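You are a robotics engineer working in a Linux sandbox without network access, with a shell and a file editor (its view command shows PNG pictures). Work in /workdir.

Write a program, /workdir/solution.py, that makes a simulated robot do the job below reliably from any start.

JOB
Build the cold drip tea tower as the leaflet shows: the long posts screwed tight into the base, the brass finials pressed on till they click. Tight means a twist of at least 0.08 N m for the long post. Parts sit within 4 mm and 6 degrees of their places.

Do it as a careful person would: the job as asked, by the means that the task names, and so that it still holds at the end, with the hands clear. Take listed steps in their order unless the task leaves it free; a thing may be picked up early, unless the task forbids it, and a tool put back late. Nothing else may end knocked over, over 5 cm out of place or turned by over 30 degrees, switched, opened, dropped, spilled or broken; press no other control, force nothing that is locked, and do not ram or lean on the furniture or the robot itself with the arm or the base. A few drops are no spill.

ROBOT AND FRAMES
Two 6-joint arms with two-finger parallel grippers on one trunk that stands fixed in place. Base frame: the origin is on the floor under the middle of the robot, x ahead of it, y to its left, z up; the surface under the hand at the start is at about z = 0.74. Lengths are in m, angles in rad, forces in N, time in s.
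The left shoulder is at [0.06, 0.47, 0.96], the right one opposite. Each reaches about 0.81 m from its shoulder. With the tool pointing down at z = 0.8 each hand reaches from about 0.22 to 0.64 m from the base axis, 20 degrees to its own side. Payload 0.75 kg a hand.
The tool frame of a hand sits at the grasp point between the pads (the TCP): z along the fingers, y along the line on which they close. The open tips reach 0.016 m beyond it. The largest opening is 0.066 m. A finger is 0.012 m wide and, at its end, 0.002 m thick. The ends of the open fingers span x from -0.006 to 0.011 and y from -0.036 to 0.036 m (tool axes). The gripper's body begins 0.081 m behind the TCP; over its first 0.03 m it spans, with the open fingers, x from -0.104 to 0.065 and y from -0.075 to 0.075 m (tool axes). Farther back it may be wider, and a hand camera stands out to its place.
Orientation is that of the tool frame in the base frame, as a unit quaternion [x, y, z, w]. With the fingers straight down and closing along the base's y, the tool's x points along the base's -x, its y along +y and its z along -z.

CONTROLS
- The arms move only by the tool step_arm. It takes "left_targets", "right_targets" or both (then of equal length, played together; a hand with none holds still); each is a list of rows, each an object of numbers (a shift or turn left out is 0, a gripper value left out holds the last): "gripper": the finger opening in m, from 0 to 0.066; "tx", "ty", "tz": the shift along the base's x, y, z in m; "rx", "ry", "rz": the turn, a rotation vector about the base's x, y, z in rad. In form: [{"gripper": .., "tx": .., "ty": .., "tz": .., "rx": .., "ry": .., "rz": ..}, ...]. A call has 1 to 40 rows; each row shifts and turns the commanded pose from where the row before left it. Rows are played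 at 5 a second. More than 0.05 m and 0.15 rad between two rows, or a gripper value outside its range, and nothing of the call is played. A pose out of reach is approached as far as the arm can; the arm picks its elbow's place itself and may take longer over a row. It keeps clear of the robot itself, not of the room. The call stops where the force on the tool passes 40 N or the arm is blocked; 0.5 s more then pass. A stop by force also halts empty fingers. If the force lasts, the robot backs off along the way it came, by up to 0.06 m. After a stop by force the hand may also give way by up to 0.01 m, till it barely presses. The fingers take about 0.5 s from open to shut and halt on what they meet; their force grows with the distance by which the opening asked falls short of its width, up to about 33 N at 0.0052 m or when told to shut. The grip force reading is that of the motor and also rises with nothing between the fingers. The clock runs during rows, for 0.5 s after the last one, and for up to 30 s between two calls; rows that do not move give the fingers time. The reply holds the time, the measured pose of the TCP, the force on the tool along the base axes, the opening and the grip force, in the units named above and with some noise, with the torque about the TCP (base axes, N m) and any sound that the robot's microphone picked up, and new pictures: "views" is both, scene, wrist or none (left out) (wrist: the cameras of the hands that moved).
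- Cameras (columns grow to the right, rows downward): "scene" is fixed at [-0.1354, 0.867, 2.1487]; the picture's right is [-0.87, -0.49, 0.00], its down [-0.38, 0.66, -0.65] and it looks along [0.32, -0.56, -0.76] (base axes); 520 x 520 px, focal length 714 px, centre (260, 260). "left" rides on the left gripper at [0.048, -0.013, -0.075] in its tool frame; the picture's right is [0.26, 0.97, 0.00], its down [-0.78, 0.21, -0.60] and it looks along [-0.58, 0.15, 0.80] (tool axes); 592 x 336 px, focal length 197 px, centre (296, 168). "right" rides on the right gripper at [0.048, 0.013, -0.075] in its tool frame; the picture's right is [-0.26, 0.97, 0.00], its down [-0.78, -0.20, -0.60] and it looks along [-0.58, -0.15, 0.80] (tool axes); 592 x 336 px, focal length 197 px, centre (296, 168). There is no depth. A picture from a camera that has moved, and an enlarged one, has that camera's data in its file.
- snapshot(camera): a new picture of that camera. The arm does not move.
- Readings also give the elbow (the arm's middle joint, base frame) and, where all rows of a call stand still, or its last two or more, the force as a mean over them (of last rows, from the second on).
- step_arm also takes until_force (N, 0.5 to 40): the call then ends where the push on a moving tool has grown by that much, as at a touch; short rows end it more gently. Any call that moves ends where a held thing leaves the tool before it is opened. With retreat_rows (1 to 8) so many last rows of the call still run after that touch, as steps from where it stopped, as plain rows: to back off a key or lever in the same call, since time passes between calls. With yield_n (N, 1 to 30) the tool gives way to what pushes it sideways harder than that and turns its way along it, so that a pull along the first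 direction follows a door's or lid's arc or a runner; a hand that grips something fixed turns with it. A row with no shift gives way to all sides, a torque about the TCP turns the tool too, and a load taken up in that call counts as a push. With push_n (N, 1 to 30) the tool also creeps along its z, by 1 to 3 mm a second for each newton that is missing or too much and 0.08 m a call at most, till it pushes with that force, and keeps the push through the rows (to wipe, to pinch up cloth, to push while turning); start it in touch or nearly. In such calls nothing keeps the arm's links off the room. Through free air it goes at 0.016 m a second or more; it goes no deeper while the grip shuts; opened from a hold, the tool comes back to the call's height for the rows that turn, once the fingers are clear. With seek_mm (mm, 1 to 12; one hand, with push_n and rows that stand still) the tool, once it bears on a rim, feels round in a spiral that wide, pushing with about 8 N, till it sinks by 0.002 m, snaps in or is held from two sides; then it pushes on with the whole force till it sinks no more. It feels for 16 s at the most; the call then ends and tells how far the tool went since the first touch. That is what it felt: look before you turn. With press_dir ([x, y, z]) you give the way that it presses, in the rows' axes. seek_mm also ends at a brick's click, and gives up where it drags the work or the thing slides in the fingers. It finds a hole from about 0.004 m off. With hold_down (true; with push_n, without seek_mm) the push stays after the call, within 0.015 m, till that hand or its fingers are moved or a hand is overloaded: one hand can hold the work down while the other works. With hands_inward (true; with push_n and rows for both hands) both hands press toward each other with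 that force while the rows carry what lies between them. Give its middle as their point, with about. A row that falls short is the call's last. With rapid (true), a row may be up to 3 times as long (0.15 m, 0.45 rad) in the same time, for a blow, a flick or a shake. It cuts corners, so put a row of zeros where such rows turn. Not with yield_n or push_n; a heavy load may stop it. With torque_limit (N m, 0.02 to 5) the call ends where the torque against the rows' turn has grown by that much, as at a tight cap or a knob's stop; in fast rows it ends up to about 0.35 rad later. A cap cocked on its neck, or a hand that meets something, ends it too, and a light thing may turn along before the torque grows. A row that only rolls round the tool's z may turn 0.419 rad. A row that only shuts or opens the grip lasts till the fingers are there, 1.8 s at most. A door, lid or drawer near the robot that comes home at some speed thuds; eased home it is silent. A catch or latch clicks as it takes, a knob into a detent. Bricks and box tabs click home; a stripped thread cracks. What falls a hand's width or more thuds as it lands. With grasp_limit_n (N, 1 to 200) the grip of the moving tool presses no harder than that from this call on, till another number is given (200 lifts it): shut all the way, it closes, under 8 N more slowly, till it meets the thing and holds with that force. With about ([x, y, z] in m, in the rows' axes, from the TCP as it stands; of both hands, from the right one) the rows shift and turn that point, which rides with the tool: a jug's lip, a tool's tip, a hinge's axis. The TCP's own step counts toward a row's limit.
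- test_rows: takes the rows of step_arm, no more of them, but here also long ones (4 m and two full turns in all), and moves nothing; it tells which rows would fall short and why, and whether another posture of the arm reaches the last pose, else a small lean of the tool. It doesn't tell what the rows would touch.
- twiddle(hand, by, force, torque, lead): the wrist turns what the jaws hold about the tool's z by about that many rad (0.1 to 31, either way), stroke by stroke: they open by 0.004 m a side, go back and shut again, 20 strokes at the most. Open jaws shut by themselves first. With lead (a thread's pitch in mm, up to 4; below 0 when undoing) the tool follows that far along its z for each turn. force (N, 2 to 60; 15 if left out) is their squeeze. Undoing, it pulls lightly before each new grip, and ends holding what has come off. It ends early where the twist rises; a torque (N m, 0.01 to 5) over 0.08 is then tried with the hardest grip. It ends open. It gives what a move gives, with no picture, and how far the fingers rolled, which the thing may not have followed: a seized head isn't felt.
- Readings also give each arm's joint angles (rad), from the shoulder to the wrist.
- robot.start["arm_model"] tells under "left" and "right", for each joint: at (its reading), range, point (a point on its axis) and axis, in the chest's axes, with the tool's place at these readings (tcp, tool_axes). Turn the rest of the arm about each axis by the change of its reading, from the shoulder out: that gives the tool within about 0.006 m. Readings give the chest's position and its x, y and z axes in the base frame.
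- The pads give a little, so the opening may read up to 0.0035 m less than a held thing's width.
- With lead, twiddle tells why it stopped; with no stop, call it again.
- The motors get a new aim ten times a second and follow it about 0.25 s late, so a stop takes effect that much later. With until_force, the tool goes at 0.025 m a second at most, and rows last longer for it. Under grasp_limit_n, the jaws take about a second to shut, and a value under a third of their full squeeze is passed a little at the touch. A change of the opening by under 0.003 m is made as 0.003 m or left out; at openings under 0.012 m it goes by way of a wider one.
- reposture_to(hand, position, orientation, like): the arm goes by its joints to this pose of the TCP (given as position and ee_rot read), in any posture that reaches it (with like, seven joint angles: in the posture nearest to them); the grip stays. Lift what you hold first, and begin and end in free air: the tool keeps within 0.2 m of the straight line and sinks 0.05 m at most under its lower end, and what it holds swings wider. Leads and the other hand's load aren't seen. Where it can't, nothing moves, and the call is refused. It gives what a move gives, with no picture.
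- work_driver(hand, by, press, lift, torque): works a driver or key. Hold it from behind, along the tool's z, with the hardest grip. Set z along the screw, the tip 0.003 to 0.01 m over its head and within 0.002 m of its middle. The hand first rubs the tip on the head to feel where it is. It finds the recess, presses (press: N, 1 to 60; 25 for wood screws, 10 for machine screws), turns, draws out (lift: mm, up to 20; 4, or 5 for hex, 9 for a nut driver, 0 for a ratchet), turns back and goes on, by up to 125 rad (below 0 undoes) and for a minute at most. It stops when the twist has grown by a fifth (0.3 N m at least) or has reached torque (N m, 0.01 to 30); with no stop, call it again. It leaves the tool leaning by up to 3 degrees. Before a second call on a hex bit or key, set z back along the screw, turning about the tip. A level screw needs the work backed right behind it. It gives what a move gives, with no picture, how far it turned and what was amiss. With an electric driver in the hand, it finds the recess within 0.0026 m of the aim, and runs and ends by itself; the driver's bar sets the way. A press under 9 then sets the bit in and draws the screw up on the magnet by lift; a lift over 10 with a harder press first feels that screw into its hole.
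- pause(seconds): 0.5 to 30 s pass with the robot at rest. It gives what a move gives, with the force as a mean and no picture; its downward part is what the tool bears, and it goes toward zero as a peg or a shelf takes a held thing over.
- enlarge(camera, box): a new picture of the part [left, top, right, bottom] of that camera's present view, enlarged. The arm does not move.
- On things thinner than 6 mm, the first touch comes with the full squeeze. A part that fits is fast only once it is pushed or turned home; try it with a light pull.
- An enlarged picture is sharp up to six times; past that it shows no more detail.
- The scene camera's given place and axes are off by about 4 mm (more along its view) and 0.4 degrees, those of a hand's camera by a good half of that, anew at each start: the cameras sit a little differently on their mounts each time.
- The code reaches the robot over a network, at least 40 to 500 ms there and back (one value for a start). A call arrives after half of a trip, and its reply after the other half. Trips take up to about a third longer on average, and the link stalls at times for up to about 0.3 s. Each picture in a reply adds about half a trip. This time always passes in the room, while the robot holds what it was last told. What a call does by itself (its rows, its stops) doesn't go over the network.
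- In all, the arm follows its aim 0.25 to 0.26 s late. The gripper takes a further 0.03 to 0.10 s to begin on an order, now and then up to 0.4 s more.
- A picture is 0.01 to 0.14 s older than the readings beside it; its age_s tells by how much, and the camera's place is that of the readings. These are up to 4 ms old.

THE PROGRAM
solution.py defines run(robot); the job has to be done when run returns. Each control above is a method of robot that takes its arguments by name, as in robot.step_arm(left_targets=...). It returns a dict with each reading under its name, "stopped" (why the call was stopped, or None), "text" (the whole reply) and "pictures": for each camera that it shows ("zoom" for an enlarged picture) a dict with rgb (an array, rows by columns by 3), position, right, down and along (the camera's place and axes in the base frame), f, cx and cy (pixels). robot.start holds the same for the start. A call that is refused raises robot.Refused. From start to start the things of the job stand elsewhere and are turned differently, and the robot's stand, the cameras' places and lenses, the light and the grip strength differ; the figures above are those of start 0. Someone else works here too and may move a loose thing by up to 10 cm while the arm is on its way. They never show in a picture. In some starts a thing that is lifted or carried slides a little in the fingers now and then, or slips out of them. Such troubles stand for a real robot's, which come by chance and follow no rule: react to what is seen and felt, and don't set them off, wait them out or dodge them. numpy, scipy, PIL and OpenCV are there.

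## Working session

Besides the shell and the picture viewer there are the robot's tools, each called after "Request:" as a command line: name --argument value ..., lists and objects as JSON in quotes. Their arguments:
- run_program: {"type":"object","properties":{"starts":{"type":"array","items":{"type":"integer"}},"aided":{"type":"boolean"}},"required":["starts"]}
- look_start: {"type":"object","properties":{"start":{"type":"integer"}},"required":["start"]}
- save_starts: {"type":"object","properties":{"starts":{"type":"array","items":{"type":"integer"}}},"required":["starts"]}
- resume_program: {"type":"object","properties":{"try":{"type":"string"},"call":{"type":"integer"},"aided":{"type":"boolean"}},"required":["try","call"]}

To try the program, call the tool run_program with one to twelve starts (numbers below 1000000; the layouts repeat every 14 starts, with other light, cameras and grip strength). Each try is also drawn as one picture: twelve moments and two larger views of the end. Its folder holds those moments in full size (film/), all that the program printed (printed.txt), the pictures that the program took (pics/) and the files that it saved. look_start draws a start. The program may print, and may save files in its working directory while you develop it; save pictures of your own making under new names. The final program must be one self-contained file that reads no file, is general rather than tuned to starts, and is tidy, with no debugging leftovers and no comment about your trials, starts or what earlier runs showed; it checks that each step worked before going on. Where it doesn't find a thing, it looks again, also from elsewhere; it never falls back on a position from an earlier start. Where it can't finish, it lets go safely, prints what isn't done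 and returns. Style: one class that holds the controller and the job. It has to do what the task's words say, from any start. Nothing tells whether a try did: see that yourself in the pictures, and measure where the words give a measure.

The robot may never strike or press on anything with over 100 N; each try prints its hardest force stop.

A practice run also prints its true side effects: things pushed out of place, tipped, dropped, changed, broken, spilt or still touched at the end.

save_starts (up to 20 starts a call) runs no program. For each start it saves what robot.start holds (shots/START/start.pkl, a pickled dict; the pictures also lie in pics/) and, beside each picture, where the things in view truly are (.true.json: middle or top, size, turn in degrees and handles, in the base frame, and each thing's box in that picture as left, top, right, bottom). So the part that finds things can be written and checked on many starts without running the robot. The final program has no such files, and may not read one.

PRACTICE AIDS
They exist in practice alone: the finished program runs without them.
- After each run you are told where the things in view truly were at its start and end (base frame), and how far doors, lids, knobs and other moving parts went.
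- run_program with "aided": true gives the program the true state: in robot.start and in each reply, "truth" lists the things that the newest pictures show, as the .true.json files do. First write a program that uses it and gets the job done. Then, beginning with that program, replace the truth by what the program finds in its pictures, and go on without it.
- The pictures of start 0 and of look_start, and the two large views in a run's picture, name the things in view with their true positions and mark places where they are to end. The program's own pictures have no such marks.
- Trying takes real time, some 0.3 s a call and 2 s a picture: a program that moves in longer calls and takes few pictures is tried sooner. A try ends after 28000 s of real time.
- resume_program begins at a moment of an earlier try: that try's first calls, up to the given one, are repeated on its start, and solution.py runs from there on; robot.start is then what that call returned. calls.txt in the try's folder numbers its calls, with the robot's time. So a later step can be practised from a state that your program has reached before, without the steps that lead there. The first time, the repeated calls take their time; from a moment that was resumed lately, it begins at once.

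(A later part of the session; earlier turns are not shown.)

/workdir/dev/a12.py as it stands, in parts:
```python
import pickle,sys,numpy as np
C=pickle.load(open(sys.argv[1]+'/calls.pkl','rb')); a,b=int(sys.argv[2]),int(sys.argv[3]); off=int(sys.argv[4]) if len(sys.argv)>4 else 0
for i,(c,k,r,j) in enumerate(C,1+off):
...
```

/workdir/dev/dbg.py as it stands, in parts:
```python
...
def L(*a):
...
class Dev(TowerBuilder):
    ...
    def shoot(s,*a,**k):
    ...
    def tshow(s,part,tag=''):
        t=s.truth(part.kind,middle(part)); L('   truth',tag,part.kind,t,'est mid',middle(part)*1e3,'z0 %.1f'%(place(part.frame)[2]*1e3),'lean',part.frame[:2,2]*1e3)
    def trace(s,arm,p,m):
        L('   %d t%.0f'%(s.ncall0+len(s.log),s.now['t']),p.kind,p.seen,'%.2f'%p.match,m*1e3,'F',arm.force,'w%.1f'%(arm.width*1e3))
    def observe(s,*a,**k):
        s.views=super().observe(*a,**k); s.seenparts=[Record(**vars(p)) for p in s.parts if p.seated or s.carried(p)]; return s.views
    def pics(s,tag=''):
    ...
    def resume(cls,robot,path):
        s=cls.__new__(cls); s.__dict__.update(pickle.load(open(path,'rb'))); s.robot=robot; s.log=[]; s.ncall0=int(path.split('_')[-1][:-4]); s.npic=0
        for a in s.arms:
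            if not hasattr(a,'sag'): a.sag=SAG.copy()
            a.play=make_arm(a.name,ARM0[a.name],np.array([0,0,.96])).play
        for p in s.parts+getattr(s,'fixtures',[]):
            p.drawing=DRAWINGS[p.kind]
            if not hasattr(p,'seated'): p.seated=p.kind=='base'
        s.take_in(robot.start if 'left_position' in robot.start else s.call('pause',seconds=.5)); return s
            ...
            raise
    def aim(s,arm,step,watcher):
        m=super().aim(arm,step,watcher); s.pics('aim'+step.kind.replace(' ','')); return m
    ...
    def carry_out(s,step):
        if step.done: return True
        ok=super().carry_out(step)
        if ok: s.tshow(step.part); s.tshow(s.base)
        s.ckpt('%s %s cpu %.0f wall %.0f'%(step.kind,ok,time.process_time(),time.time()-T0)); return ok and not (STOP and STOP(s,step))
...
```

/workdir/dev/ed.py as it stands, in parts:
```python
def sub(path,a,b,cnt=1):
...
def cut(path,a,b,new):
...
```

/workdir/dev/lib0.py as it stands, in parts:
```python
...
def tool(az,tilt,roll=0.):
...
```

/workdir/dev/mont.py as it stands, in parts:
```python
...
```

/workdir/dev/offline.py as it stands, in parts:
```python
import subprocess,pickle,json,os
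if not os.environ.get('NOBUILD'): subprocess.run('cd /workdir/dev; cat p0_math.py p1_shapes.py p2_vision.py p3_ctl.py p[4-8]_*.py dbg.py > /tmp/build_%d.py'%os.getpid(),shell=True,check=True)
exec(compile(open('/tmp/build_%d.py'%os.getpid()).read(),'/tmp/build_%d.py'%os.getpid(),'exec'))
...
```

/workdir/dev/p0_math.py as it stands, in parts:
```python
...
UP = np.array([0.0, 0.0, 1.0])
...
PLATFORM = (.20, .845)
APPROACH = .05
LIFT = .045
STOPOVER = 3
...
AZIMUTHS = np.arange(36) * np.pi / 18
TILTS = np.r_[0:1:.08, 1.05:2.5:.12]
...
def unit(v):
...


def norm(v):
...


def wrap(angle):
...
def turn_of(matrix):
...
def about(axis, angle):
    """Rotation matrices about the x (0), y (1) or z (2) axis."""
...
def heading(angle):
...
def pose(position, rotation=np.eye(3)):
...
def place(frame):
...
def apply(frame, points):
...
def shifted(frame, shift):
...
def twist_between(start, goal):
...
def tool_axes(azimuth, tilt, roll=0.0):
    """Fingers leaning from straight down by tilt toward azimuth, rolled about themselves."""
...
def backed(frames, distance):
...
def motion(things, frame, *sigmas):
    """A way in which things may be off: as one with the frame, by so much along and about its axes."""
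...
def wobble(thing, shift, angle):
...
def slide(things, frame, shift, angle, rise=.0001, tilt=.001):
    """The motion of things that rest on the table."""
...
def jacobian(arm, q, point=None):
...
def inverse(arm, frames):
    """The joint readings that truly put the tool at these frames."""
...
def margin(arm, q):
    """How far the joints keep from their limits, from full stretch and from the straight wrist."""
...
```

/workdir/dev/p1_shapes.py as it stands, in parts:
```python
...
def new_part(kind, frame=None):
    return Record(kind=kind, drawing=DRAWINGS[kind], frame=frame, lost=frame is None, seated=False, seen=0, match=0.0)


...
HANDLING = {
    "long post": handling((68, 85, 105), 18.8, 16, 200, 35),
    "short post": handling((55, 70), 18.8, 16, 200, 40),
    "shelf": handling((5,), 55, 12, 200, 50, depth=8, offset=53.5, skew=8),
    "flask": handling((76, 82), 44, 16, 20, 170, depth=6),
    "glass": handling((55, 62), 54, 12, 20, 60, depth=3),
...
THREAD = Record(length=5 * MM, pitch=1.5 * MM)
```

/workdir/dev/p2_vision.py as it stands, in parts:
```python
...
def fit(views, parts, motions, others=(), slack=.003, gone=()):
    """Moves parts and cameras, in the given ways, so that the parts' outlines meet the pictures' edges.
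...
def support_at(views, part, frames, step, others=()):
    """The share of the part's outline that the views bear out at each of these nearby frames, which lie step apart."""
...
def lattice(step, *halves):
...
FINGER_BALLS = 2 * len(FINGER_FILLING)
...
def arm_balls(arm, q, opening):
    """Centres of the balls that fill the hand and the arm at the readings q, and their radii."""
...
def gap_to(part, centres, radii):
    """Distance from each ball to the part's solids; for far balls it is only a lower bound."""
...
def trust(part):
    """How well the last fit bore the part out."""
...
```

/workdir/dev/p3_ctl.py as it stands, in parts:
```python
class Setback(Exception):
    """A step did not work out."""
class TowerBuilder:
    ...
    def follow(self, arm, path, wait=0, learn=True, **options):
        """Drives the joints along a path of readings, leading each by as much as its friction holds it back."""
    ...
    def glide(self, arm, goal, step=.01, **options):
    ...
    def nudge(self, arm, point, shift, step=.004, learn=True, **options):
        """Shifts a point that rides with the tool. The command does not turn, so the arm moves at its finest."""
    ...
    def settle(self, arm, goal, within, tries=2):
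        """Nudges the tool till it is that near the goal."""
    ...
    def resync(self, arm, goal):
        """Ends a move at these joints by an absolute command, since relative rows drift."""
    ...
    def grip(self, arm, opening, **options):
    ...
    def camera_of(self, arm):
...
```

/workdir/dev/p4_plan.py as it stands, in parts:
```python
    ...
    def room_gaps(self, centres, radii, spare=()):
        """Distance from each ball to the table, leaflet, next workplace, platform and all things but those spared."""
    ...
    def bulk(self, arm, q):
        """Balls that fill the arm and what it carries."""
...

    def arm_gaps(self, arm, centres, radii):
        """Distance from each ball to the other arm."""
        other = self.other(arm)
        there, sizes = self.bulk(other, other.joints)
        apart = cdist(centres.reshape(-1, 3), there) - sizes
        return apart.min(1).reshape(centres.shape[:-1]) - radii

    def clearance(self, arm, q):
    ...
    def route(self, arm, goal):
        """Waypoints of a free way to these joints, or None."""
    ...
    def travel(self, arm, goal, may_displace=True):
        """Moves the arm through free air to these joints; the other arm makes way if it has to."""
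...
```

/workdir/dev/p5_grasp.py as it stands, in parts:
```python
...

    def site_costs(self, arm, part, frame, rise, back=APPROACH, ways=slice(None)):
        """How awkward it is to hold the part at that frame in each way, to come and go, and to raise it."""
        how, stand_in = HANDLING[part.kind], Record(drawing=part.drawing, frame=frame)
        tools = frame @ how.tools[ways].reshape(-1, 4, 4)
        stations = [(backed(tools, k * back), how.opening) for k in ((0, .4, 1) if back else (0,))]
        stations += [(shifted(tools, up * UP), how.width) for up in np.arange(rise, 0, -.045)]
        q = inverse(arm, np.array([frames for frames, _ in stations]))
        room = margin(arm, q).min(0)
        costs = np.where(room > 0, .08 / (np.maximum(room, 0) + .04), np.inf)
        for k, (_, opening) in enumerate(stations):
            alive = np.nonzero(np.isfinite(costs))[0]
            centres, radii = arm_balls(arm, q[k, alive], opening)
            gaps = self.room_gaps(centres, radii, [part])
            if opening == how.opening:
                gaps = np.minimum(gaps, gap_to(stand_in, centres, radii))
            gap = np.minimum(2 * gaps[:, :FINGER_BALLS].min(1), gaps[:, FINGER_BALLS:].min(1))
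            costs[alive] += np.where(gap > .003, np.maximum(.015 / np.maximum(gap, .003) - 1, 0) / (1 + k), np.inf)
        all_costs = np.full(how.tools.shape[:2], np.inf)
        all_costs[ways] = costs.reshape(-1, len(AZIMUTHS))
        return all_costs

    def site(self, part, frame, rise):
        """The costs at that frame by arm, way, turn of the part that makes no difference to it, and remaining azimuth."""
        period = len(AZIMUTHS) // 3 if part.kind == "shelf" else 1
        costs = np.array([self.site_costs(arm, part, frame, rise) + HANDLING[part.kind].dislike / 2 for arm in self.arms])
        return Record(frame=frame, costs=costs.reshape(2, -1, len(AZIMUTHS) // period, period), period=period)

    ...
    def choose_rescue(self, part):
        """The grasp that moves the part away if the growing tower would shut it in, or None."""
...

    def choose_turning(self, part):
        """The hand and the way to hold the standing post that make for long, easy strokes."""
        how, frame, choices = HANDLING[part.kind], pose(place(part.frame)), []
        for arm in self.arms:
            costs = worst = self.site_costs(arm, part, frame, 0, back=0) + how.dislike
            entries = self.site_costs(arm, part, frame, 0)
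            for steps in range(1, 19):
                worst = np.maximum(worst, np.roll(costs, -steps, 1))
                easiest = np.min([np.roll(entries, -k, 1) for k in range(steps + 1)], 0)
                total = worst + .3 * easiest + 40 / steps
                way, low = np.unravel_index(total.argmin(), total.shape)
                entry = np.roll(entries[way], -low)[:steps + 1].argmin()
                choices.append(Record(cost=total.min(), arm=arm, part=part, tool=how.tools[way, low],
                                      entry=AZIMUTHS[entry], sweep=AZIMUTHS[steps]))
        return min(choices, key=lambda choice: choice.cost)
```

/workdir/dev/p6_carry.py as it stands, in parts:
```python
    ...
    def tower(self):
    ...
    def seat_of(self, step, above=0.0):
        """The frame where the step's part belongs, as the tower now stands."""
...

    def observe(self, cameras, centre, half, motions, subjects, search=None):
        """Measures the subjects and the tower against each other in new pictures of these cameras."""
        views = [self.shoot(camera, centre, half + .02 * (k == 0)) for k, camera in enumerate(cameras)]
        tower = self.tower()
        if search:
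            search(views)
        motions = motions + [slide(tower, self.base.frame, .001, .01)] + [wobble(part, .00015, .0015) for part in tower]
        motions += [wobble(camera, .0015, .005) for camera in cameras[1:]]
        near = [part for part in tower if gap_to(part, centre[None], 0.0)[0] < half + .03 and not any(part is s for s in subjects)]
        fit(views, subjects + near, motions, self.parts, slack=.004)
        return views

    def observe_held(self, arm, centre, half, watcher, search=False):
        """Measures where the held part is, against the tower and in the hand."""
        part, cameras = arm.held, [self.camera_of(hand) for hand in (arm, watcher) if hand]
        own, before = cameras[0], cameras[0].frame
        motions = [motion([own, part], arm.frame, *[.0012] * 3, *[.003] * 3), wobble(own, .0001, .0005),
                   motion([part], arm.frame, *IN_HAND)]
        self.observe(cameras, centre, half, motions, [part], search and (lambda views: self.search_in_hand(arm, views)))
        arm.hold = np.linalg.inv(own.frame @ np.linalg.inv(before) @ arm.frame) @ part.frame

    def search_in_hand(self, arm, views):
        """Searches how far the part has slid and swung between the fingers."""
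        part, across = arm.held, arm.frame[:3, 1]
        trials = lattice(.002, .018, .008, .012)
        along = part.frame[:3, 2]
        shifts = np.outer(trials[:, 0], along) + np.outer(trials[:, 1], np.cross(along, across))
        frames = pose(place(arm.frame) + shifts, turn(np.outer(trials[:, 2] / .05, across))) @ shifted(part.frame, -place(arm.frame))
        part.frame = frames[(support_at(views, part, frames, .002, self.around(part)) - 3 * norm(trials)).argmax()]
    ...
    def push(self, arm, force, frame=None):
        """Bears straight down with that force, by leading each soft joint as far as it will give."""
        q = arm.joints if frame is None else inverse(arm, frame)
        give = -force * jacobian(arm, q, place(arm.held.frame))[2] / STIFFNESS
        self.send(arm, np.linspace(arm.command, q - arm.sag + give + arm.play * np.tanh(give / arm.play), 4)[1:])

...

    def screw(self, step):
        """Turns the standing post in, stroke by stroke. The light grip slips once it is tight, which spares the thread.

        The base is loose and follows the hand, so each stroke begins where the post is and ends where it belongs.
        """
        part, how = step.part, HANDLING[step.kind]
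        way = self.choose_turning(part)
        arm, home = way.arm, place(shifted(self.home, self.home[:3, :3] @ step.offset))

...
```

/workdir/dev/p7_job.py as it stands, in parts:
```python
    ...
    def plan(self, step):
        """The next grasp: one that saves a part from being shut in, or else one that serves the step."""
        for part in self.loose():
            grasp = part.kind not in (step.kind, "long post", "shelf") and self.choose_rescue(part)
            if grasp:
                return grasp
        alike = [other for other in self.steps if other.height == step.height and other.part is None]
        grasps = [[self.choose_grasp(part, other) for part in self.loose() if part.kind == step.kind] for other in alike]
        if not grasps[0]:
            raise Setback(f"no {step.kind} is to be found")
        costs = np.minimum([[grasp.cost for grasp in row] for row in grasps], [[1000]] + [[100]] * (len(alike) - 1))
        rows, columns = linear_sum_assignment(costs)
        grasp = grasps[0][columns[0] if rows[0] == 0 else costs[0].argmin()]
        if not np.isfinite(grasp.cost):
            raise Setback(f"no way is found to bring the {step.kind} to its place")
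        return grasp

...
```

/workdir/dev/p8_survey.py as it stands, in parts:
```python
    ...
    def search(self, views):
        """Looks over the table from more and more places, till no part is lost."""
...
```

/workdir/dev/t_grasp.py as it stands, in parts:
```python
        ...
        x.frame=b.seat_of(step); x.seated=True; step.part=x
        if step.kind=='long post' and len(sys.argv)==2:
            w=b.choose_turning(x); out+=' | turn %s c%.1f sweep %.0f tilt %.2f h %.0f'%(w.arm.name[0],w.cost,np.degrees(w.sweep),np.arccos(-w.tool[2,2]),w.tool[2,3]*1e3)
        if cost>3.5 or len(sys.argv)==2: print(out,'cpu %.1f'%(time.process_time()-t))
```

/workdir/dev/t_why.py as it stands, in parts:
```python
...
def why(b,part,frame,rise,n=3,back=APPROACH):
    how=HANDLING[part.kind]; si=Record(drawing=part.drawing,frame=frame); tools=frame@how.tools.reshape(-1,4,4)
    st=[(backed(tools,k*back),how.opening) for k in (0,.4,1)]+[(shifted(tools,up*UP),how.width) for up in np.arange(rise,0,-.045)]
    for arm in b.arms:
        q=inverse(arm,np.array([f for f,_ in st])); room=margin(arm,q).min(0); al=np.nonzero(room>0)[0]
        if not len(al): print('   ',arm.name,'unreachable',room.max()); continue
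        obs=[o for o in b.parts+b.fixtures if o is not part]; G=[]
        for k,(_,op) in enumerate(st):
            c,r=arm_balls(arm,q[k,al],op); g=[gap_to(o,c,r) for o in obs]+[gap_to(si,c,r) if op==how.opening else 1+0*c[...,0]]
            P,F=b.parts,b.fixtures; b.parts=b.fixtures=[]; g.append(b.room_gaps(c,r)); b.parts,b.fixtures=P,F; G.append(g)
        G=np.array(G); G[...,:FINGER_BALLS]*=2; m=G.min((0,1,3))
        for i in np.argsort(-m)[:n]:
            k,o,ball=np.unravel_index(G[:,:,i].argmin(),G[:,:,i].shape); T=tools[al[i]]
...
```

```bash
cd /workdir; cut -c1-150 runs/024_start6/log.txt | awk '!s[$0]++' | sed -n '/CKPT 434/,$p' | head -60;  python3 dev/mont.py /tmp/m.png 3 1 runs/024_start6/d0478* runs/024_start6/d0495* runs/024_start6/d0537_03[23]*
```

```text
CKPT 434 long post True cpu 96 wall 1188 t 1017.3
== plan flask : flask [ 298.2 -156.2  750. ] right cost 1.4 tilt 0.40>0.40 cpu 5.9 t1017 final
   439 t1030 flask 90 0.82 [ 0.3  0.1 -0.2 -0.2  0.3  0. ] F [-0.1 -0.5 -0.3] w60.3
   441 t1031 flask 90 0.78 [ 0.1 -0.1  0.3  0.2  0.3 -0. ] F [1.4 0.3 2. ] w60.3
   443 t1035 flask 90 0.78 [ 0.4 -0.  -0.5 -7.6 12.5 -3.8] F [0.3 0.2 1. ] w60.3
   451 t1050 flask 79 0.80 [   3.9   -1.4 -162.2    4.5    3.3   -0. ] F [2.8 3.6 0.3] w45.5
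   454 t1056 flask 70 0.96 [ -2.6   1.2 -12.6   6.9   7.9  -0. ] F [0.7 0.9 0. ] w45.5
   457 t1057 flask 71 0.92 [  2.2  -1.5  -6.7   9.9 -15.2   0. ] F [ 0.3  0.8 -0.3] w45.5
   460 t1059 flask 74 0.92 [-1.3 -0.8 -2.  -0.5 -1.8  0. ] F [-0.3  2.9  4. ] w45.5
   463 t1060 flask 72 0.86 [  1.2   2.5 -10.3   7.9 -11.2   0. ] F [ 0.1  0.3 -3.9] w45.5
   466 t1062 flask 69 0.93 [  1.6   0.1  -5.6  17.  -20.8   0. ] F [-0.4  0.1 -0.4] w45.5
   469 t1064 flask 72 0.94 [ -1.9  -1.   -2.4 -16.   18.    0. ] F [ 3.3  5.  -1.6] w45.5
   472 t1065 flask 70 0.90 [  1.8  -0.6 -10.4   8.8 -11.4   0. ] F [-2.7 -3.3 -1.3] w45.5
   475 t1067 flask 72 0.93 [-0.1 -2.7 -6.5 -7.5  5.6  0. ] F [-0.3 -0.5  0.7] w45.5
   478 t1068 flask 70 0.94 [-0.3 -1.1 -2.9  2.8 -0.9  0. ] F [ 0.8  0.3 -0.3] w45.5
   479 t1070 flask 70 0.94 [4.1] F [-1.6 -0.2  9. ] w45.5
   480 t1072 flask 70 0.94 [4.1] F [1.  2.8 6.2] w45.5
   483 t1073 flask 67 0.91 [  1.7   0.7 -10.2  30.9 -12.7   0. ] F [-4.1 -3.7 -1.4] w45.5
   486 t1075 flask 69 0.96 [ 2.9 -1.8  1.6 -7.5 -4.2  0. ] F [ 2.9  4.  -2.2] w45.5
   489 t1076 flask 70 0.90 [ -2.3   3.8 -12.7  14.2  -1.5   0. ] F [-0.4  1.  -2.7] w45.5
   492 t1078 flask 74 0.91 [-2.9 -1.4 -5.8 -4.5 -0.4  0. ] F [-0.1  0.4  0. ] w45.5
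   495 t1080 flask 70 0.93 [-0.6 -0.8 -3.7  2.5 -6.7  0. ] F [-0.1  0.2 -0.6] w45.5
   496 t1082 flask 70 0.93 [5.] F [-2.4 -2.   7.8] w45.5
   497 t1083 flask 70 0.93 [4.5] F [-0.6 -0.7  8.1] w45.5
   500 t1084 flask 70 0.87 [  0.2  -1.  -10.3  11.3  -3.4   0. ] F [-1.9 -2.  -1.8] w45.1
   503 t1086 flask 66 0.94 [  3.9  -0.2  -1.3  28.3 -19.3   0. ] F [ 0.9 -0.3  2.3] w45.1
   506 t1088 flask 66 0.88 [-0.2  0.3 -7.2  3.8 -1.3  0. ] F [ 2.7  5.1 -1.8] w45.1
   509 t1089 flask 67 0.93 [ 0.8  0.1 -5.6  8.1 -5.   0. ] F [ 0.1  0.9 -0.1] w45.1
   510 t1091 flask 67 0.93 [4.] F [-1.8 -1.2  7.1] w45.1
   511 t1092 flask 67 0.93 [4.] F [0.4 0.  6.3] w45.1
   514 t1094 flask 80 0.78 [-3.  -2.8 -8.3  8.1 -0.4  0. ] F [-2.3 -3.8 -2.3] w45.1
   517 t1095 flask 66 0.80 [  6.7   4.3  -2.4  16.2 -28.7   0. ] F [ 3.3  4.2 -1.6] w45.1
   520 t1097 flask 65 0.91 [-0.8 -1.3 -9.5 -0.6  3.3  0. ] F [ 0.9  0.2 -2.6] w45.1
   523 t1099 flask 74 0.80 [-2.9 -1.5 -5.5 -5.3 17.4  0. ] F [1.1 0.3 0.1] w45.1
   526 t1100 flask 66 0.74 [  7.1   1.1  -4.1  17.2 -30.2   0. ] F [ 0.4 -0.2  0.5] w45.1
   529 t1102 flask 66 0.80 [-0.8  0.3 -1.  11.9 -4.   0. ] F [ 0.6  0.  -0.2] w45.1
   530 t1104 flask 66 0.80 [3.7] F [ 0.5 -1.4  6.8] w45.1
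   531 t1105 flask 66 0.80 [3.6] F [-0.9 -0.4  1.6] w45.1
!! SETBACK 532 t1106 flask the flask does not go in
!! SETBACK 537 t1117 flask the right arm finds no free way
Traceback (most recent call last):
  File "solution.py", line 1882, in advance
    try: super().advance(step)
         ~~~~~~~~~~~~~~~^^^^^^
  File "solution.py", line 1496, in advance
    self.fit_part(arm, step)
    ~~~~~~~~~~~~~^^^^^^^^^^^
  File "solution.py", line 1468, in fit_part
    watcher = self.put(arm, step)
  File "solution.py", line 1345, in put
    watcher = self.bring(arm.grasp, step)
  File "solution.py", line 1287, in bring
    self.travel(arm, inverse(arm, shifted(tool, how.rise * UP)))
    ~~~~~~~~~~~^^^^^^^^^^^^^^^^^^^^^^^^^^^^^^^^^^^^^^^^^^^^^^^^^
  File "solution.py", line 978, in travel
    raise Setback(f"the {arm.name} arm finds no free way")
<run_path>.Setback: the right arm finds no free way

During handling of the above exception, another exception occurred:
  File "solution.py", line 1907, in go
```

View /tmp/m.png

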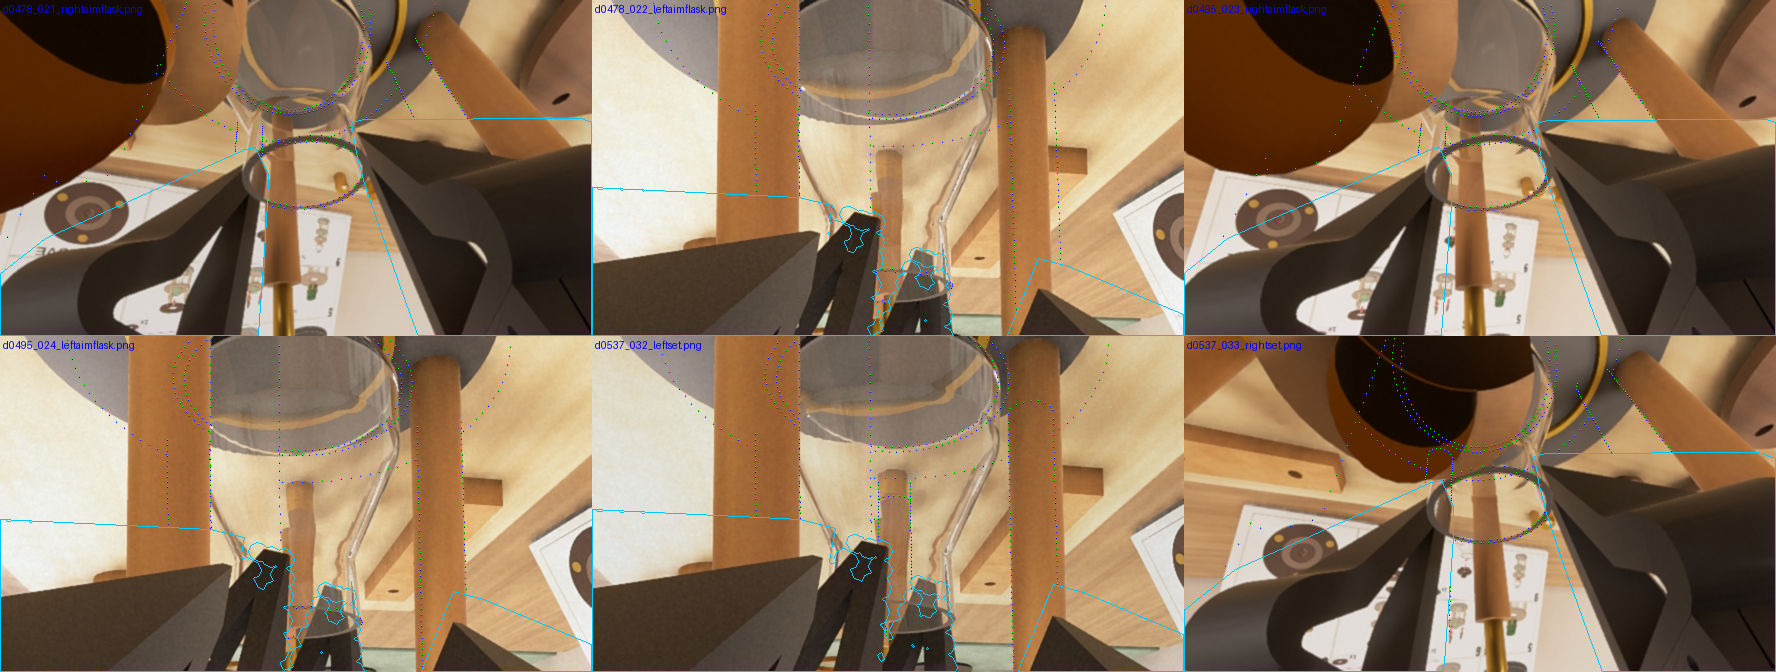

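View /workdir/start0/pics/000_scene.png

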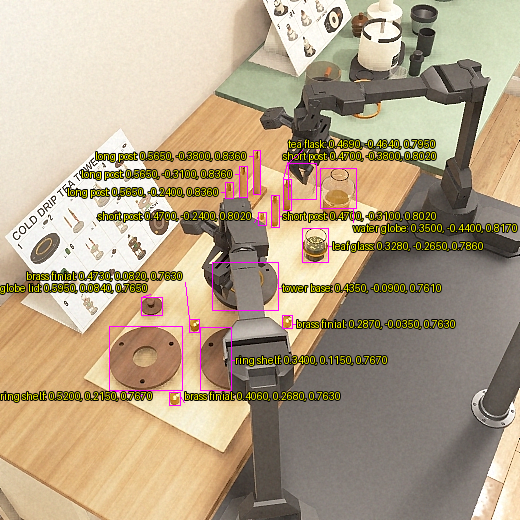

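```bash
cd /workdir; python3 dev/a12.py runs/024_start1 70 125 | grep -v "^[0-9]* repo" | grep grasp_l; python3 dev/a12.py runs/024_start1 170 200 | grep grasp_l;  python3 dev/a12.py runs/024_start0 150 195 | grep grasp_l; python3 dev/mont.py /tmp/m.png 3 1 $(ls runs/024_start1/d*set.png | head -4) $(ls runs/024_start0/d*set.png | sed -n '1p;5p'); sed -n '/plan/p' runs/024_start[015]/log.txt
```

```text
75 step r 1 {'grasp_limit_n': 200} [0.0] t189.3 [ 566.7 -212.2  843.7] F [-2.6, -1.7, 0.9] T [0.03, 0.03, 0.03] w 0.017 31.9 
110 step l 17 {'grasp_limit_n': 12} [0.0] t245.1 [499.    4.9 835.9] F [-3.9, 2.3, 2.0] T [0.02, -0.05, 0.05] w 0.0154 9.8 
115 step l 17 {'grasp_limit_n': 12} [0.0] t258.0 [498.6   5.8 831.6] F [-5.3, 3.0, 1.8] T [0.01, -0.01, 0.07] w 0.0154 10.5 
120 step l 17 {'grasp_limit_n': 12} [0.0] t270.8 [498.8   8.4 829.5] F [-3.7, 2.0, 0.2] T [-0.02, 0.04, 0.04] w 0.0165 9.4 
125 step l 17 {'grasp_limit_n': 12} [0.0] t283.6 [498.7   7.2 831.6] F [-3.3, 1.4, 1.2] T [0.1, 0.04, 0.02] w 0.0151 9.7 
170 step l 17 {'grasp_limit_n': 12} [0.0] t396.7 [499.4   8.1 830.6] F [-6.3, 5.3, 1.5] T [0.03, 0.01, 0.08] w 0.0143 9.3 
175 step l 17 {'grasp_limit_n': 12} [0.0] t409.8 [499.6   6.6 831.1] F [-6.6, 2.7, 2.7] T [0.01, 0.05, 0.05] w 0.0143 9.7 
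180 step l 17 {'grasp_limit_n': 12} [0.0] t422.3 [500.3   8.2 831.1] F [-5.2, 3.0, 2.4] T [0.0, 0.05, 0.08] w 0.0146 9.5 
185 step l 17 {'grasp_limit_n': 12} [0.0] t435.0 [499.9   7.5 829.2] F [-0.2, 1.6, 1.0] T [-0.03, -0.04, 0.12] w 0.0146 9.8 
190 step l 17 {'grasp_limit_n': 12} [0.0] t446.6 [498.8   6.8 829.9] F [-4.4, 2.6, 1.3] T [-0.02, 0.02, 0.07] w 0.0138 9.8 
152 step r 23 {'grasp_limit_n': 12} [0.0] t352.0 [ 503.3 -101.9  827.9] F [-6.2, -8.9, 4.0] T [-0.01, -0.01, 0.1] w 0.0169 10.0 
157 step r 23 {'grasp_limit_n': 12} [0.0] t366.5 [ 501.7 -102.5  824.8] F [-5.2, -6.3, 2.7] T [-0.05, 0.06, 0.09] w 0.0176 10.2 
162 step r 23 {'grasp_limit_n': 12} [0.0] t381.6 [ 508.2 -107.5  828.8] F [-2.1, -6.0, 1.5] T [-0.04, 0.03, 0.12] w 0.0137 9.8 
175 step r 23 {'grasp_limit_n': 12} [0.0] t411.8 [ 510.8 -110.2  827.9] F [-0.7, -6.3, 5.4] T [-0.25, 0.13, 0.14] w 0.013 9.0 
189 step r 23 {'grasp_limit_n': 12} [0.0] t444.4 [ 505.9 -106.   826.4] F [0.2, -5.9, -0.6] T [0.02, -0.08, 0.08] w 0.0148 9.8 
194 step r 23 {'grasp_limit_n': 12} [0.0] t456.2 [ 510.4 -113.8  834. ] F [-0.2, -1.5, -0.6] T [0.03, -0.03, 0.01] w 0.0 1.4 stopped in row 7 (right hand): the held thing left the tool; the commanded pose is now the measured one
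== plan long post : long post [ 564.1 -307.4  756.8] right cost 0.8 tilt 0.48>0.48 cpu 17.8 t137 final
== plan long post : long post [ 564.3 -377.3  756.6] right cost 0.3 tilt 0.56>0.56 cpu 12.7 t504 final
== plan long post : long post [ 564.3 -377.3  756.6] right cost 0.3 tilt 0.56>0.56 cpu 12.2 t528 final
== plan long post : long post [ 564.3 -209.   756.7] right cost 0.8 tilt 0.72>0.72 cpu 16.9 t133 final
== plan long post : long post [ 615.6 -160.5  757.2] right cost 2.0 tilt 0.88>0.88 cpu 12.7 t157 final
```

View /tmp/m.png

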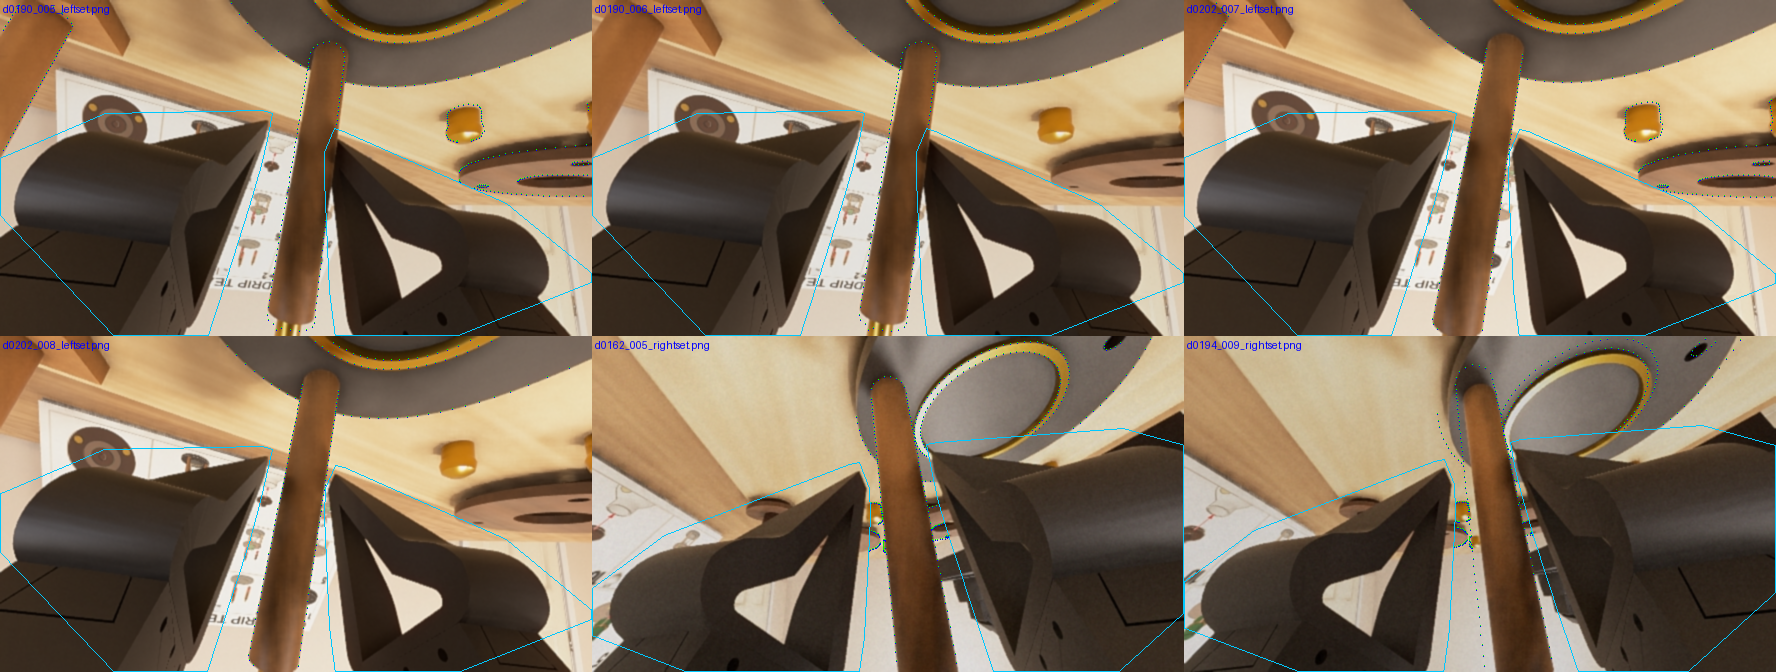

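```bash
cd /workdir/dev; mkdir -p old/v4; cp p*.py dbg.py old/v4/; python3 - <<'E'
from ed import *
# ---- planning of the turning, with a holder
sub('p5_grasp.py','def site_costs(self, arm, part, frame, rise, back=APPROACH, ways=slice(None)):','def site_costs(self, arm, part, frame, rise, back=APPROACH, beside=None):')
sub('p5_grasp.py','''        """How awkward it is to hold the part at that frame in each way, to come and go, and to raise it."""''','''        """How awkward it is to hold the part at that frame in each way, to come and go, and to raise it.

        beside gives the joints of the other arm, if that has to stay near.
        """''')
sub('p5_grasp.py','how.tools[ways].reshape','how.tools.reshape')
sub('p5_grasp.py','''            gap = np.minimum(2 * gaps''','''            if beside is not None:
                gaps = np.minimum(gaps, self.arm_gaps(arm, centres, radii, beside) - .015)
            gap = np.minimum(2 * gaps''')
cut('p5_grasp.py','        all_costs = np.full','    def site(','''        return costs.reshape(how.tools.shape[:2])

''')
cut('p5_grasp.py','    def choose_turning',None,'''    def choose_bearing(self, arm, post):
        """The tool frame in which the shut fingers best bear on the base, well away from the post, and its cost."""
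        spots = apply(self.base.frame, np.vstack([r * heading(AZIMUTHS[::2]) + .018 * UP for r in (.025, .062, .072)]))
        axes = tool_axes(AZIMUTHS[:, None], TILTS[TILTS < 1][::2]).reshape(-1, 3, 3)
        tools = pose(spots[:, None] - axes @ FINGERTIP, axes).reshape(-1, 4, 4)
        q = inverse(arm, np.array([tools, backed(tools, APPROACH)]))
        room = margin(arm, q).min(0)
        tools, (centres, radii) = tools[room > 0], arm_balls(arm, q[:, room > 0], 0)
        gaps = self.room_gaps(centres, radii, [self.base])
        gaps[..., FINGER_BALLS:] = np.minimum(gaps, gap_to(self.base, centres, radii))[..., FINGER_BALLS:]
        apart = (norm((centres[0] - place(post.frame))[..., :2]) - radii).min(-1)
        costs = .04 / (room[room > 0] + .04) + .02 / np.clip(gaps.min((0, 2)), .001, .02) + .2 / np.maximum(apart, .01)
        costs += tools[:, 2, 2]
        return tools[costs.argmin()], costs.min()

    def choose_turning(self, part):
        """The hand and the way to hold the standing post that make for long, easy strokes, while the other holds the base."""
        how, frame, choices = HANDLING[part.kind], pose(place(part.frame)), []
        for arm in self.arms:
            bearing, effort = self.choose_bearing(self.other(arm), part)
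            beside = inverse(self.other(arm), bearing)
            costs = worst = self.site_costs(arm, part, frame, 0, 0, beside) + how.dislike
            entries = self.site_costs(arm, part, frame, 0, APPROACH, beside)
            for steps in range(1, 19):
                worst = np.maximum(worst, np.roll(costs, -steps, 1))
                easiest = np.min([np.roll(entries, -k, 1) for k in range(steps + 1)], 0)
                total = worst + .3 * easiest + 40 / steps + .5 * effort
                way, low = np.unravel_index(total.argmin(), total.shape)
                entry = np.roll(entries[way], -low)[:steps + 1].argmin()
                choices.append(Record(cost=total.min(), arm=arm, part=part, tool=how.tools[way, low], bearing=bearing,
                                      entry=AZIMUTHS[entry], sweep=AZIMUTHS[steps]))
        return min(choices, key=lambda choice: choice.cost)
''')
sub('p0_math.py','APPROACH = .05\n','FINGERTIP = np.array([.011, 0, .016])\nAPPROACH = .05\n')
cut('p4_plan.py','    def arm_gaps','        apart = cdist','''    def arm_gaps(self, arm, centres, radii, joints=None):
        """Distance from each ball to the other arm, as it stands or at those joints."""
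        other = self.other(arm)
        there, sizes = self.bulk(other, other.joints if joints is None else joints)
''')
sub('p4_plan.py','''        other = self.other(arm)
        way = self.route(arm, goal) if self.arm_gaps(arm, *self.bulk(arm, goal)).min() > .03 else None
        if way is None and may_displace and not other.held:''','''        other = self.other(arm)
        may_displace = may_displace and not other.held
        crowded = may_displace and self.arm_gaps(arm, *self.bulk(arm, goal)).min() < .03
        way = None if crowded else self.route(arm, goal)
        if way is None and may_displace:''')
# ---- push at any point
sub('p6_carry.py','jacobian(arm, q, place(arm.held.frame))[2]','jacobian(arm, q, place(arm.held.frame if arm.held else arm.frame))[2]')
cut('p6_carry.py','    def screw(self',None,'''    def hold_base(self, arm, tool):
        """Bears on the base with shut fingers, so that it can't slide."""
        self.travel(arm, inverse(arm, backed(tool, APPROACH)))
        self.glide(arm, shifted(tool, .01 * UP), opening=0, grasp_limit_n=12)
        self.nudge(arm, place(arm.frame), place(tool) - place(arm.frame) - .002 * UP, learn=False)
        self.push(arm, 12)

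    def release_base(self, arm):
        self.push(arm, 0)
        self.glide(arm, shifted(backed(arm.frame, APPROACH), .005 * UP))
        self.grip(arm, HANDLING["long post"].opening)

    def thread_left(self, arm, step):
        """Measures where the post stands and how far it has still to go in."""
        part, cameras = step.part, [self.camera_of(hand) for hand in (arm, self.other(arm))]
        motions = [wobble(cameras[0], .0002, .001), motion([part], part.frame, .0001, .0001, .001, .003, .003, 0)]
        self.observe(cameras, place(part.frame) + .02 * UP, .05, motions, [part])
        if trust(part) < .35:
            raise Setback("the post is not to be seen")
        return place(part.frame)[2] - place(self.base.frame)[2] - step.height + THREAD.length

    def swept(self, way, start, end):
        """The tool frames of a turn about the post between two angles."""
        angles = np.linspace(start, end, int(abs(end - start) / .135) + 2)
        return pose(place(way.part.frame), about(2, angles)) @ way.tool

    def stroke(self, way):
        """Turns the post clockwise with a grip so light that it slips before the thread can suffer.

        Returns the angle at which the hand has stopped.
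        """
        arm, path = way.arm, self.swept(way, way.sweep, 0)
        self.settle(arm, place(path[0]), .0015, tries=1)
        with suppress(Setback):
            self.follow(arm, inverse(arm, path), learn=False, opening=0, grasp_limit_n=12, torque_limit=.06)
        return way.sweep / 2 + wrap(turn_of(arm.frame[:3, :3] @ way.tool[:3, :3].T)[2] - way.sweep / 2)

    def screw(self, step):
        """Turns the standing post in, stroke by stroke, till it is down and has been turned well beyond that."""
        part, opening = step.part, HANDLING[step.kind].opening
        way = self.choose_turning(part)
        arm, at, turned, down_at = way.arm, way.entry, 0, np.inf
        self.hold_base(self.other(arm), way.bearing)
        self.travel(arm, inverse(arm, backed(self.swept(way, at, at)[0], APPROACH)), may_displace=False)
        self.thread_left(arm, step)
        self.glide(arm, self.swept(way, at, at)[0], opening=opening)
        for _ in range(40):
            path = inverse(arm, self.swept(way, at, way.sweep))
            self.follow(arm, path, opening=opening, wait=2)
            self.resync(arm, path[-1])
            left = self.thread_left(arm, step)
            self.trace(arm, part, np.r_[turned / 1e3, left, twist_between(self.home, self.base.frame)[[0, 1, 5]]])
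            if left < .0004:
                down_at = min(down_at, turned)
            at = self.stroke(way)
            turned += way.sweep - at
            step.done = turned > down_at + 3.5 or turned > down_at and at > .4
            if step.done or turned > 40:
                break
        self.follow(arm, inverse(arm, self.swept(way, at, way.entry)), opening=opening, wait=2)
        self.nudge(arm, place(arm.frame), -APPROACH * arm.frame[:3, 2], step=.008)
        self.release_base(self.other(arm))
        if not step.done:
            raise Setback("the post does not screw in")
        part.frame = shifted(self.seat_of(step), -THREAD.length * UP)
''')
# ---- observe: rigid tower, coarse re-search
cut('p6_carry.py','    def observe(self','    def observe_held','''    def observe(self, cameras, centre, half, motions, subjects, search=None):
        """Measures the subjects and the tower against each other in new pictures of these cameras."""
        views = [self.shoot(camera, centre, half + .02 * (k == 0)) for k, camera in enumerate(cameras)]
        near = [part for part in self.tower() if gap_to(part, centre[None], 0.0)[0] < half + .03 and not any(part is s for s in subjects)]
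        if search:
            search(views)
        motions = motions + [wobble(camera, .0015, .005) for camera in cameras[1:]]
        motions += [wobble(part, .00015, .0015) for part in near if part.kind not in ("base", "long post")]
        before = [(thing, thing.frame) for thing in cameras + subjects + self.tower()]
        for again in (False, True):
            fit(views, subjects + near, motions + [slide(self.tower(), self.base.frame, .001, .01, tilt=0)], self.parts, slack=.004)
            if again or sum(part.seen * (part.match - .6) for part in near) > -10:
                break
            for thing, frame in before:
                thing.frame = frame
            self.retrace(views, near)
        return views

    def retrace(self, views, parts):
        """Searches where the tower, to which these parts belong, has slid to."""
        for step, half in ((.004, .024), (.0015, .0045)):
            trials = lattice(step, half, half, .75 * half)
            moves = pose(place(self.base.frame) + trials * [1, 1, 0], about(2, trials[:, 2] / .066)) @ pose(-place(self.base.frame))
            support = sum(support_at(views, part, moves @ part.frame, step, self.parts) * (part.seen + 1) ** .5 for part in parts)
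            for part in self.tower():
                part.frame = moves[(support - 5 * norm(trials)).argmax()] @ part.frame

''')
# ---- rescue check only once per place of a part
sub('p7_job.py','''            grasp = part.kind not in (step.kind, "long post", "shelf") and self.choose_rescue(part)
            if grasp:
                return grasp
''','''            if part.kind not in (step.kind, "long post", "shelf") and norm(place(part.frame) - part.safe_at) > .01:
                grasp = self.choose_rescue(part)
                if grasp:
                    return grasp
                part.safe_at = place(part.frame)
''')
sub('p1_shapes.py','seen=0, match=0.0)','seen=0, match=0.0,\n                  safe_at=np.zeros(3))')
sub('dbg.py',"            if not hasattr(p,'seated')","            if not hasattr(p,'safe_at'): p.safe_at=np.zeros(3)\n            if not hasattr(p,'seated')")
sub('dbg.py',"    def aim(s,","""    def retrace(s,views,parts):
        f=s.base.frame; super().retrace(views,parts); L('   retrace',[(p.kind,p.seen,round(p.match,2)) for p in parts],twist_between(f,s.base.frame)[[0,1,5]]*1e3)
    def padinfo(s,arm,part):
        M=np.linalg.inv(arm.frame)@part.frame; a=M[:3,2]; p=place(M); n=unit(np.cross(a,[0,1,0])); n*=np.sign(n[2]); 
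        return 'off %.1f y %.1f tilt %.2f w %.1f ff %.1f'%((p-[.0035,0,0])@n*1e3,(p-a*(p@a))[1]*1e3,np.arccos(-arm.frame[2,2]),arm.width*1e3,s.now[arm.name+'_finger_force'])
    def stroke(s,way):
        at=super().stroke(way); o=s.other(way.arm); L('      stroke %.2f left %.2f'%(way.sweep,at),s.padinfo(way.arm,way.part),'Tz',s.now[way.arm.name+'_torque'][2],'F',way.arm.force,'holder',o.force); return at
    def aim(s,""")
sub('dbg.py',"if ok: s.tshow(step.part); s.tshow(s.base)","if ok: s.tshow(step.part); s.tshow(s.base)")
sub('dbg.py',"def trace(s,arm,p,m):\n        L(","def trace(s,arm,p,m):\n        if getattr(s,'lasttrace',None)==(len(s.log),len(m)): return\n        s.lasttrace=(len(s.log),len(m))\n        L(")
sub('t_grasp.py',"w.tool[2,3]*1e3)","w.tool[2,3]*1e3)+' bear %s tilt %.2f'%((place(w.bearing)-place(x.frame))*1e3,np.arccos(-w.bearing[2,2]))")
sub('t_grasp.py',"if step.kind=='long post' and len(sys.argv)==2:","if step.kind=='long post':")
sub('t_grasp.py',"if cost>3.5 or len(sys.argv)==2:","if cost>3.5 or len(sys.argv)==2 or step.kind=='long post':")
E
export OMP_NUM_THREADS=1; (python3 t_grasp.py 0 2 4 > /tmp/a.txt 2>&1 &  python3 t_grasp.py 6 5 9 > /tmp/b.txt 2>&1; wait); cat /tmp/a.txt /tmp/b.txt
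```

```text
== start 0 [435. -90. 750.]
long post   r c0.8 tilt 0.48>0.48 az 0>40 | turn r c4.6 sweep 160 tilt 0.48 h 87 bear [-137.    26.5   23. ] tilt 0.80 cpu 18.8
long post   r c0.3 tilt 0.56>0.56 az 60>20 | turn l c5.0 sweep 130 tilt 0.72 h 70 bear [  43.6 -138.9   20. ] tilt 0.00 cpu 8.0
long post   r c0.3 tilt 0.56>0.56 az 60>100 | turn r c4.1 sweep 180 tilt 0.48 h 87 bear [ 45.5 131.9  23. ] tilt 0.80 cpu 5.0
lid         l c3.9 tilt 1.05>1.05 az -10>-60 cpu 0.2
== start 2 [485.  10. 750.]
long post   r c1.1 tilt 0.72>0.72 az -10>40 | turn l c8.5 sweep 70 tilt 0.64 h 87 bear [-137.4  -25.3   23. ] tilt 0.80 cpu 12.6
long post   r c0.5 tilt 0.72>0.72 az 50>50 | turn l c5.0 sweep 150 tilt 0.48 h 87 bear [  22.3 -126.5   23.3] tilt 0.48 cpu 5.7
long post   r c0.5 tilt 0.64>0.64 az 30>80 | turn r c4.3 sweep 160 tilt 0.56 h 70 bear [ 45.5 131.9  23. ] tilt 0.80 cpu 3.1
flask      no way is found to bring the flask to its place pick 0.4 put inf cpu 5.0
lid        no way is found to bring the lid to its place pick inf put 1.4 cpu 0.2
== start 4 [485. -90. 750.]
long post   r c0.5 tilt 0.80>0.80 az -20>10 | turn r c5.7 sweep 120 tilt 0.56 h 87 bear [-137.    26.5   23. ] tilt 0.80 cpu 14.9
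long post   r c0.4 tilt 0.56>0.56 az 40>70 | turn l c5.9 sweep 100 tilt 0.72 h 70 bear [  43.6 -138.9   20. ] tilt 0.00 cpu 6.4
long post   r c0.3 tilt 0.56>0.56 az -20>-10 | turn r c4.0 sweep 180 tilt 0.56 h 70 bear [ 44.8 131.8  23. ] tilt 0.80 cpu 3.7
lid         l c5.4 tilt 1.05>1.05 az -70>-50 cpu 0.2
== start 6 [435.  10. 750.]
long post   r c0.8 tilt 0.72>0.72 az -10>60 | turn l c6.3 sweep 110 tilt 0.56 h 87 bear [-141.3   -1.9   23. ] tilt 0.80 cpu 16.5
long post   r c0.4 tilt 0.64>0.64 az 60>60 | turn l c4.3 sweep 180 tilt 0.48 h 87 bear [  43.6 -138.9   20. ] tilt 0.00 cpu 7.7
long post   r c0.4 tilt 0.64>0.64 az 60>90 | turn r c4.0 sweep 170 tilt 0.56 h 70 bear [ 46.2 131.8  23. ] tilt 0.80 cpu 4.5
== start 5 [485.  60. 750.]
long post   r c2.1 tilt 0.80>0.80 az 20>50 | turn l c12.1 sweep 50 tilt 0.40 h 106 bear [-133.8  -25.3   23.4] tilt 0.64 cpu 12.6
long post   r c0.9 tilt 0.80>0.80 az 70>60 | turn l c4.6 sweep 160 tilt 0.48 h 87 bear [  19.9 -128.4   23.4] tilt 0.64 cpu 5.5
long post   r c0.5 tilt 0.64>0.64 az 30>70 | turn r c5.0 sweep 120 tilt 0.64 h 70 bear [ 45.5 131.9  23. ] tilt 0.80 cpu 3.0
== start 9 [485.  60. 750.]
long post  finial l c4.4 tilt 0.72>0.72 az -30>-110 via [345. 140.]  r c2.1 tilt 0.80>0.80 az 20>50 | turn l c6.4 sweep 90 tilt 0.56 h 70 bear [-137.   -26.5   23. ] tilt 0.80 cpu 13.7
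long post   r c0.9 tilt 0.80>0.80 az 50>60 | turn l c4.6 sweep 180 tilt 0.16 h 106 bear [  -9.4 -121.8   22.2] tilt 0.96 cpu 5.7
long post   r c0.5 tilt 0.64>0.64 az 30>70 | turn r c5.0 sweep 120 tilt 0.64 h 70 bear [ 45.5 131.9  23. ] tilt 0.80 cpu 2.9
flask       r c5.2 tilt 0.64>0.64 az 140>10 via [345. -40.]  l c1.3 tilt 0.32>0.32 az -60>-40 cpu 5.4
finial     no way is found to bring the finial to its place pick inf put 0.2 cpu 0.3
```

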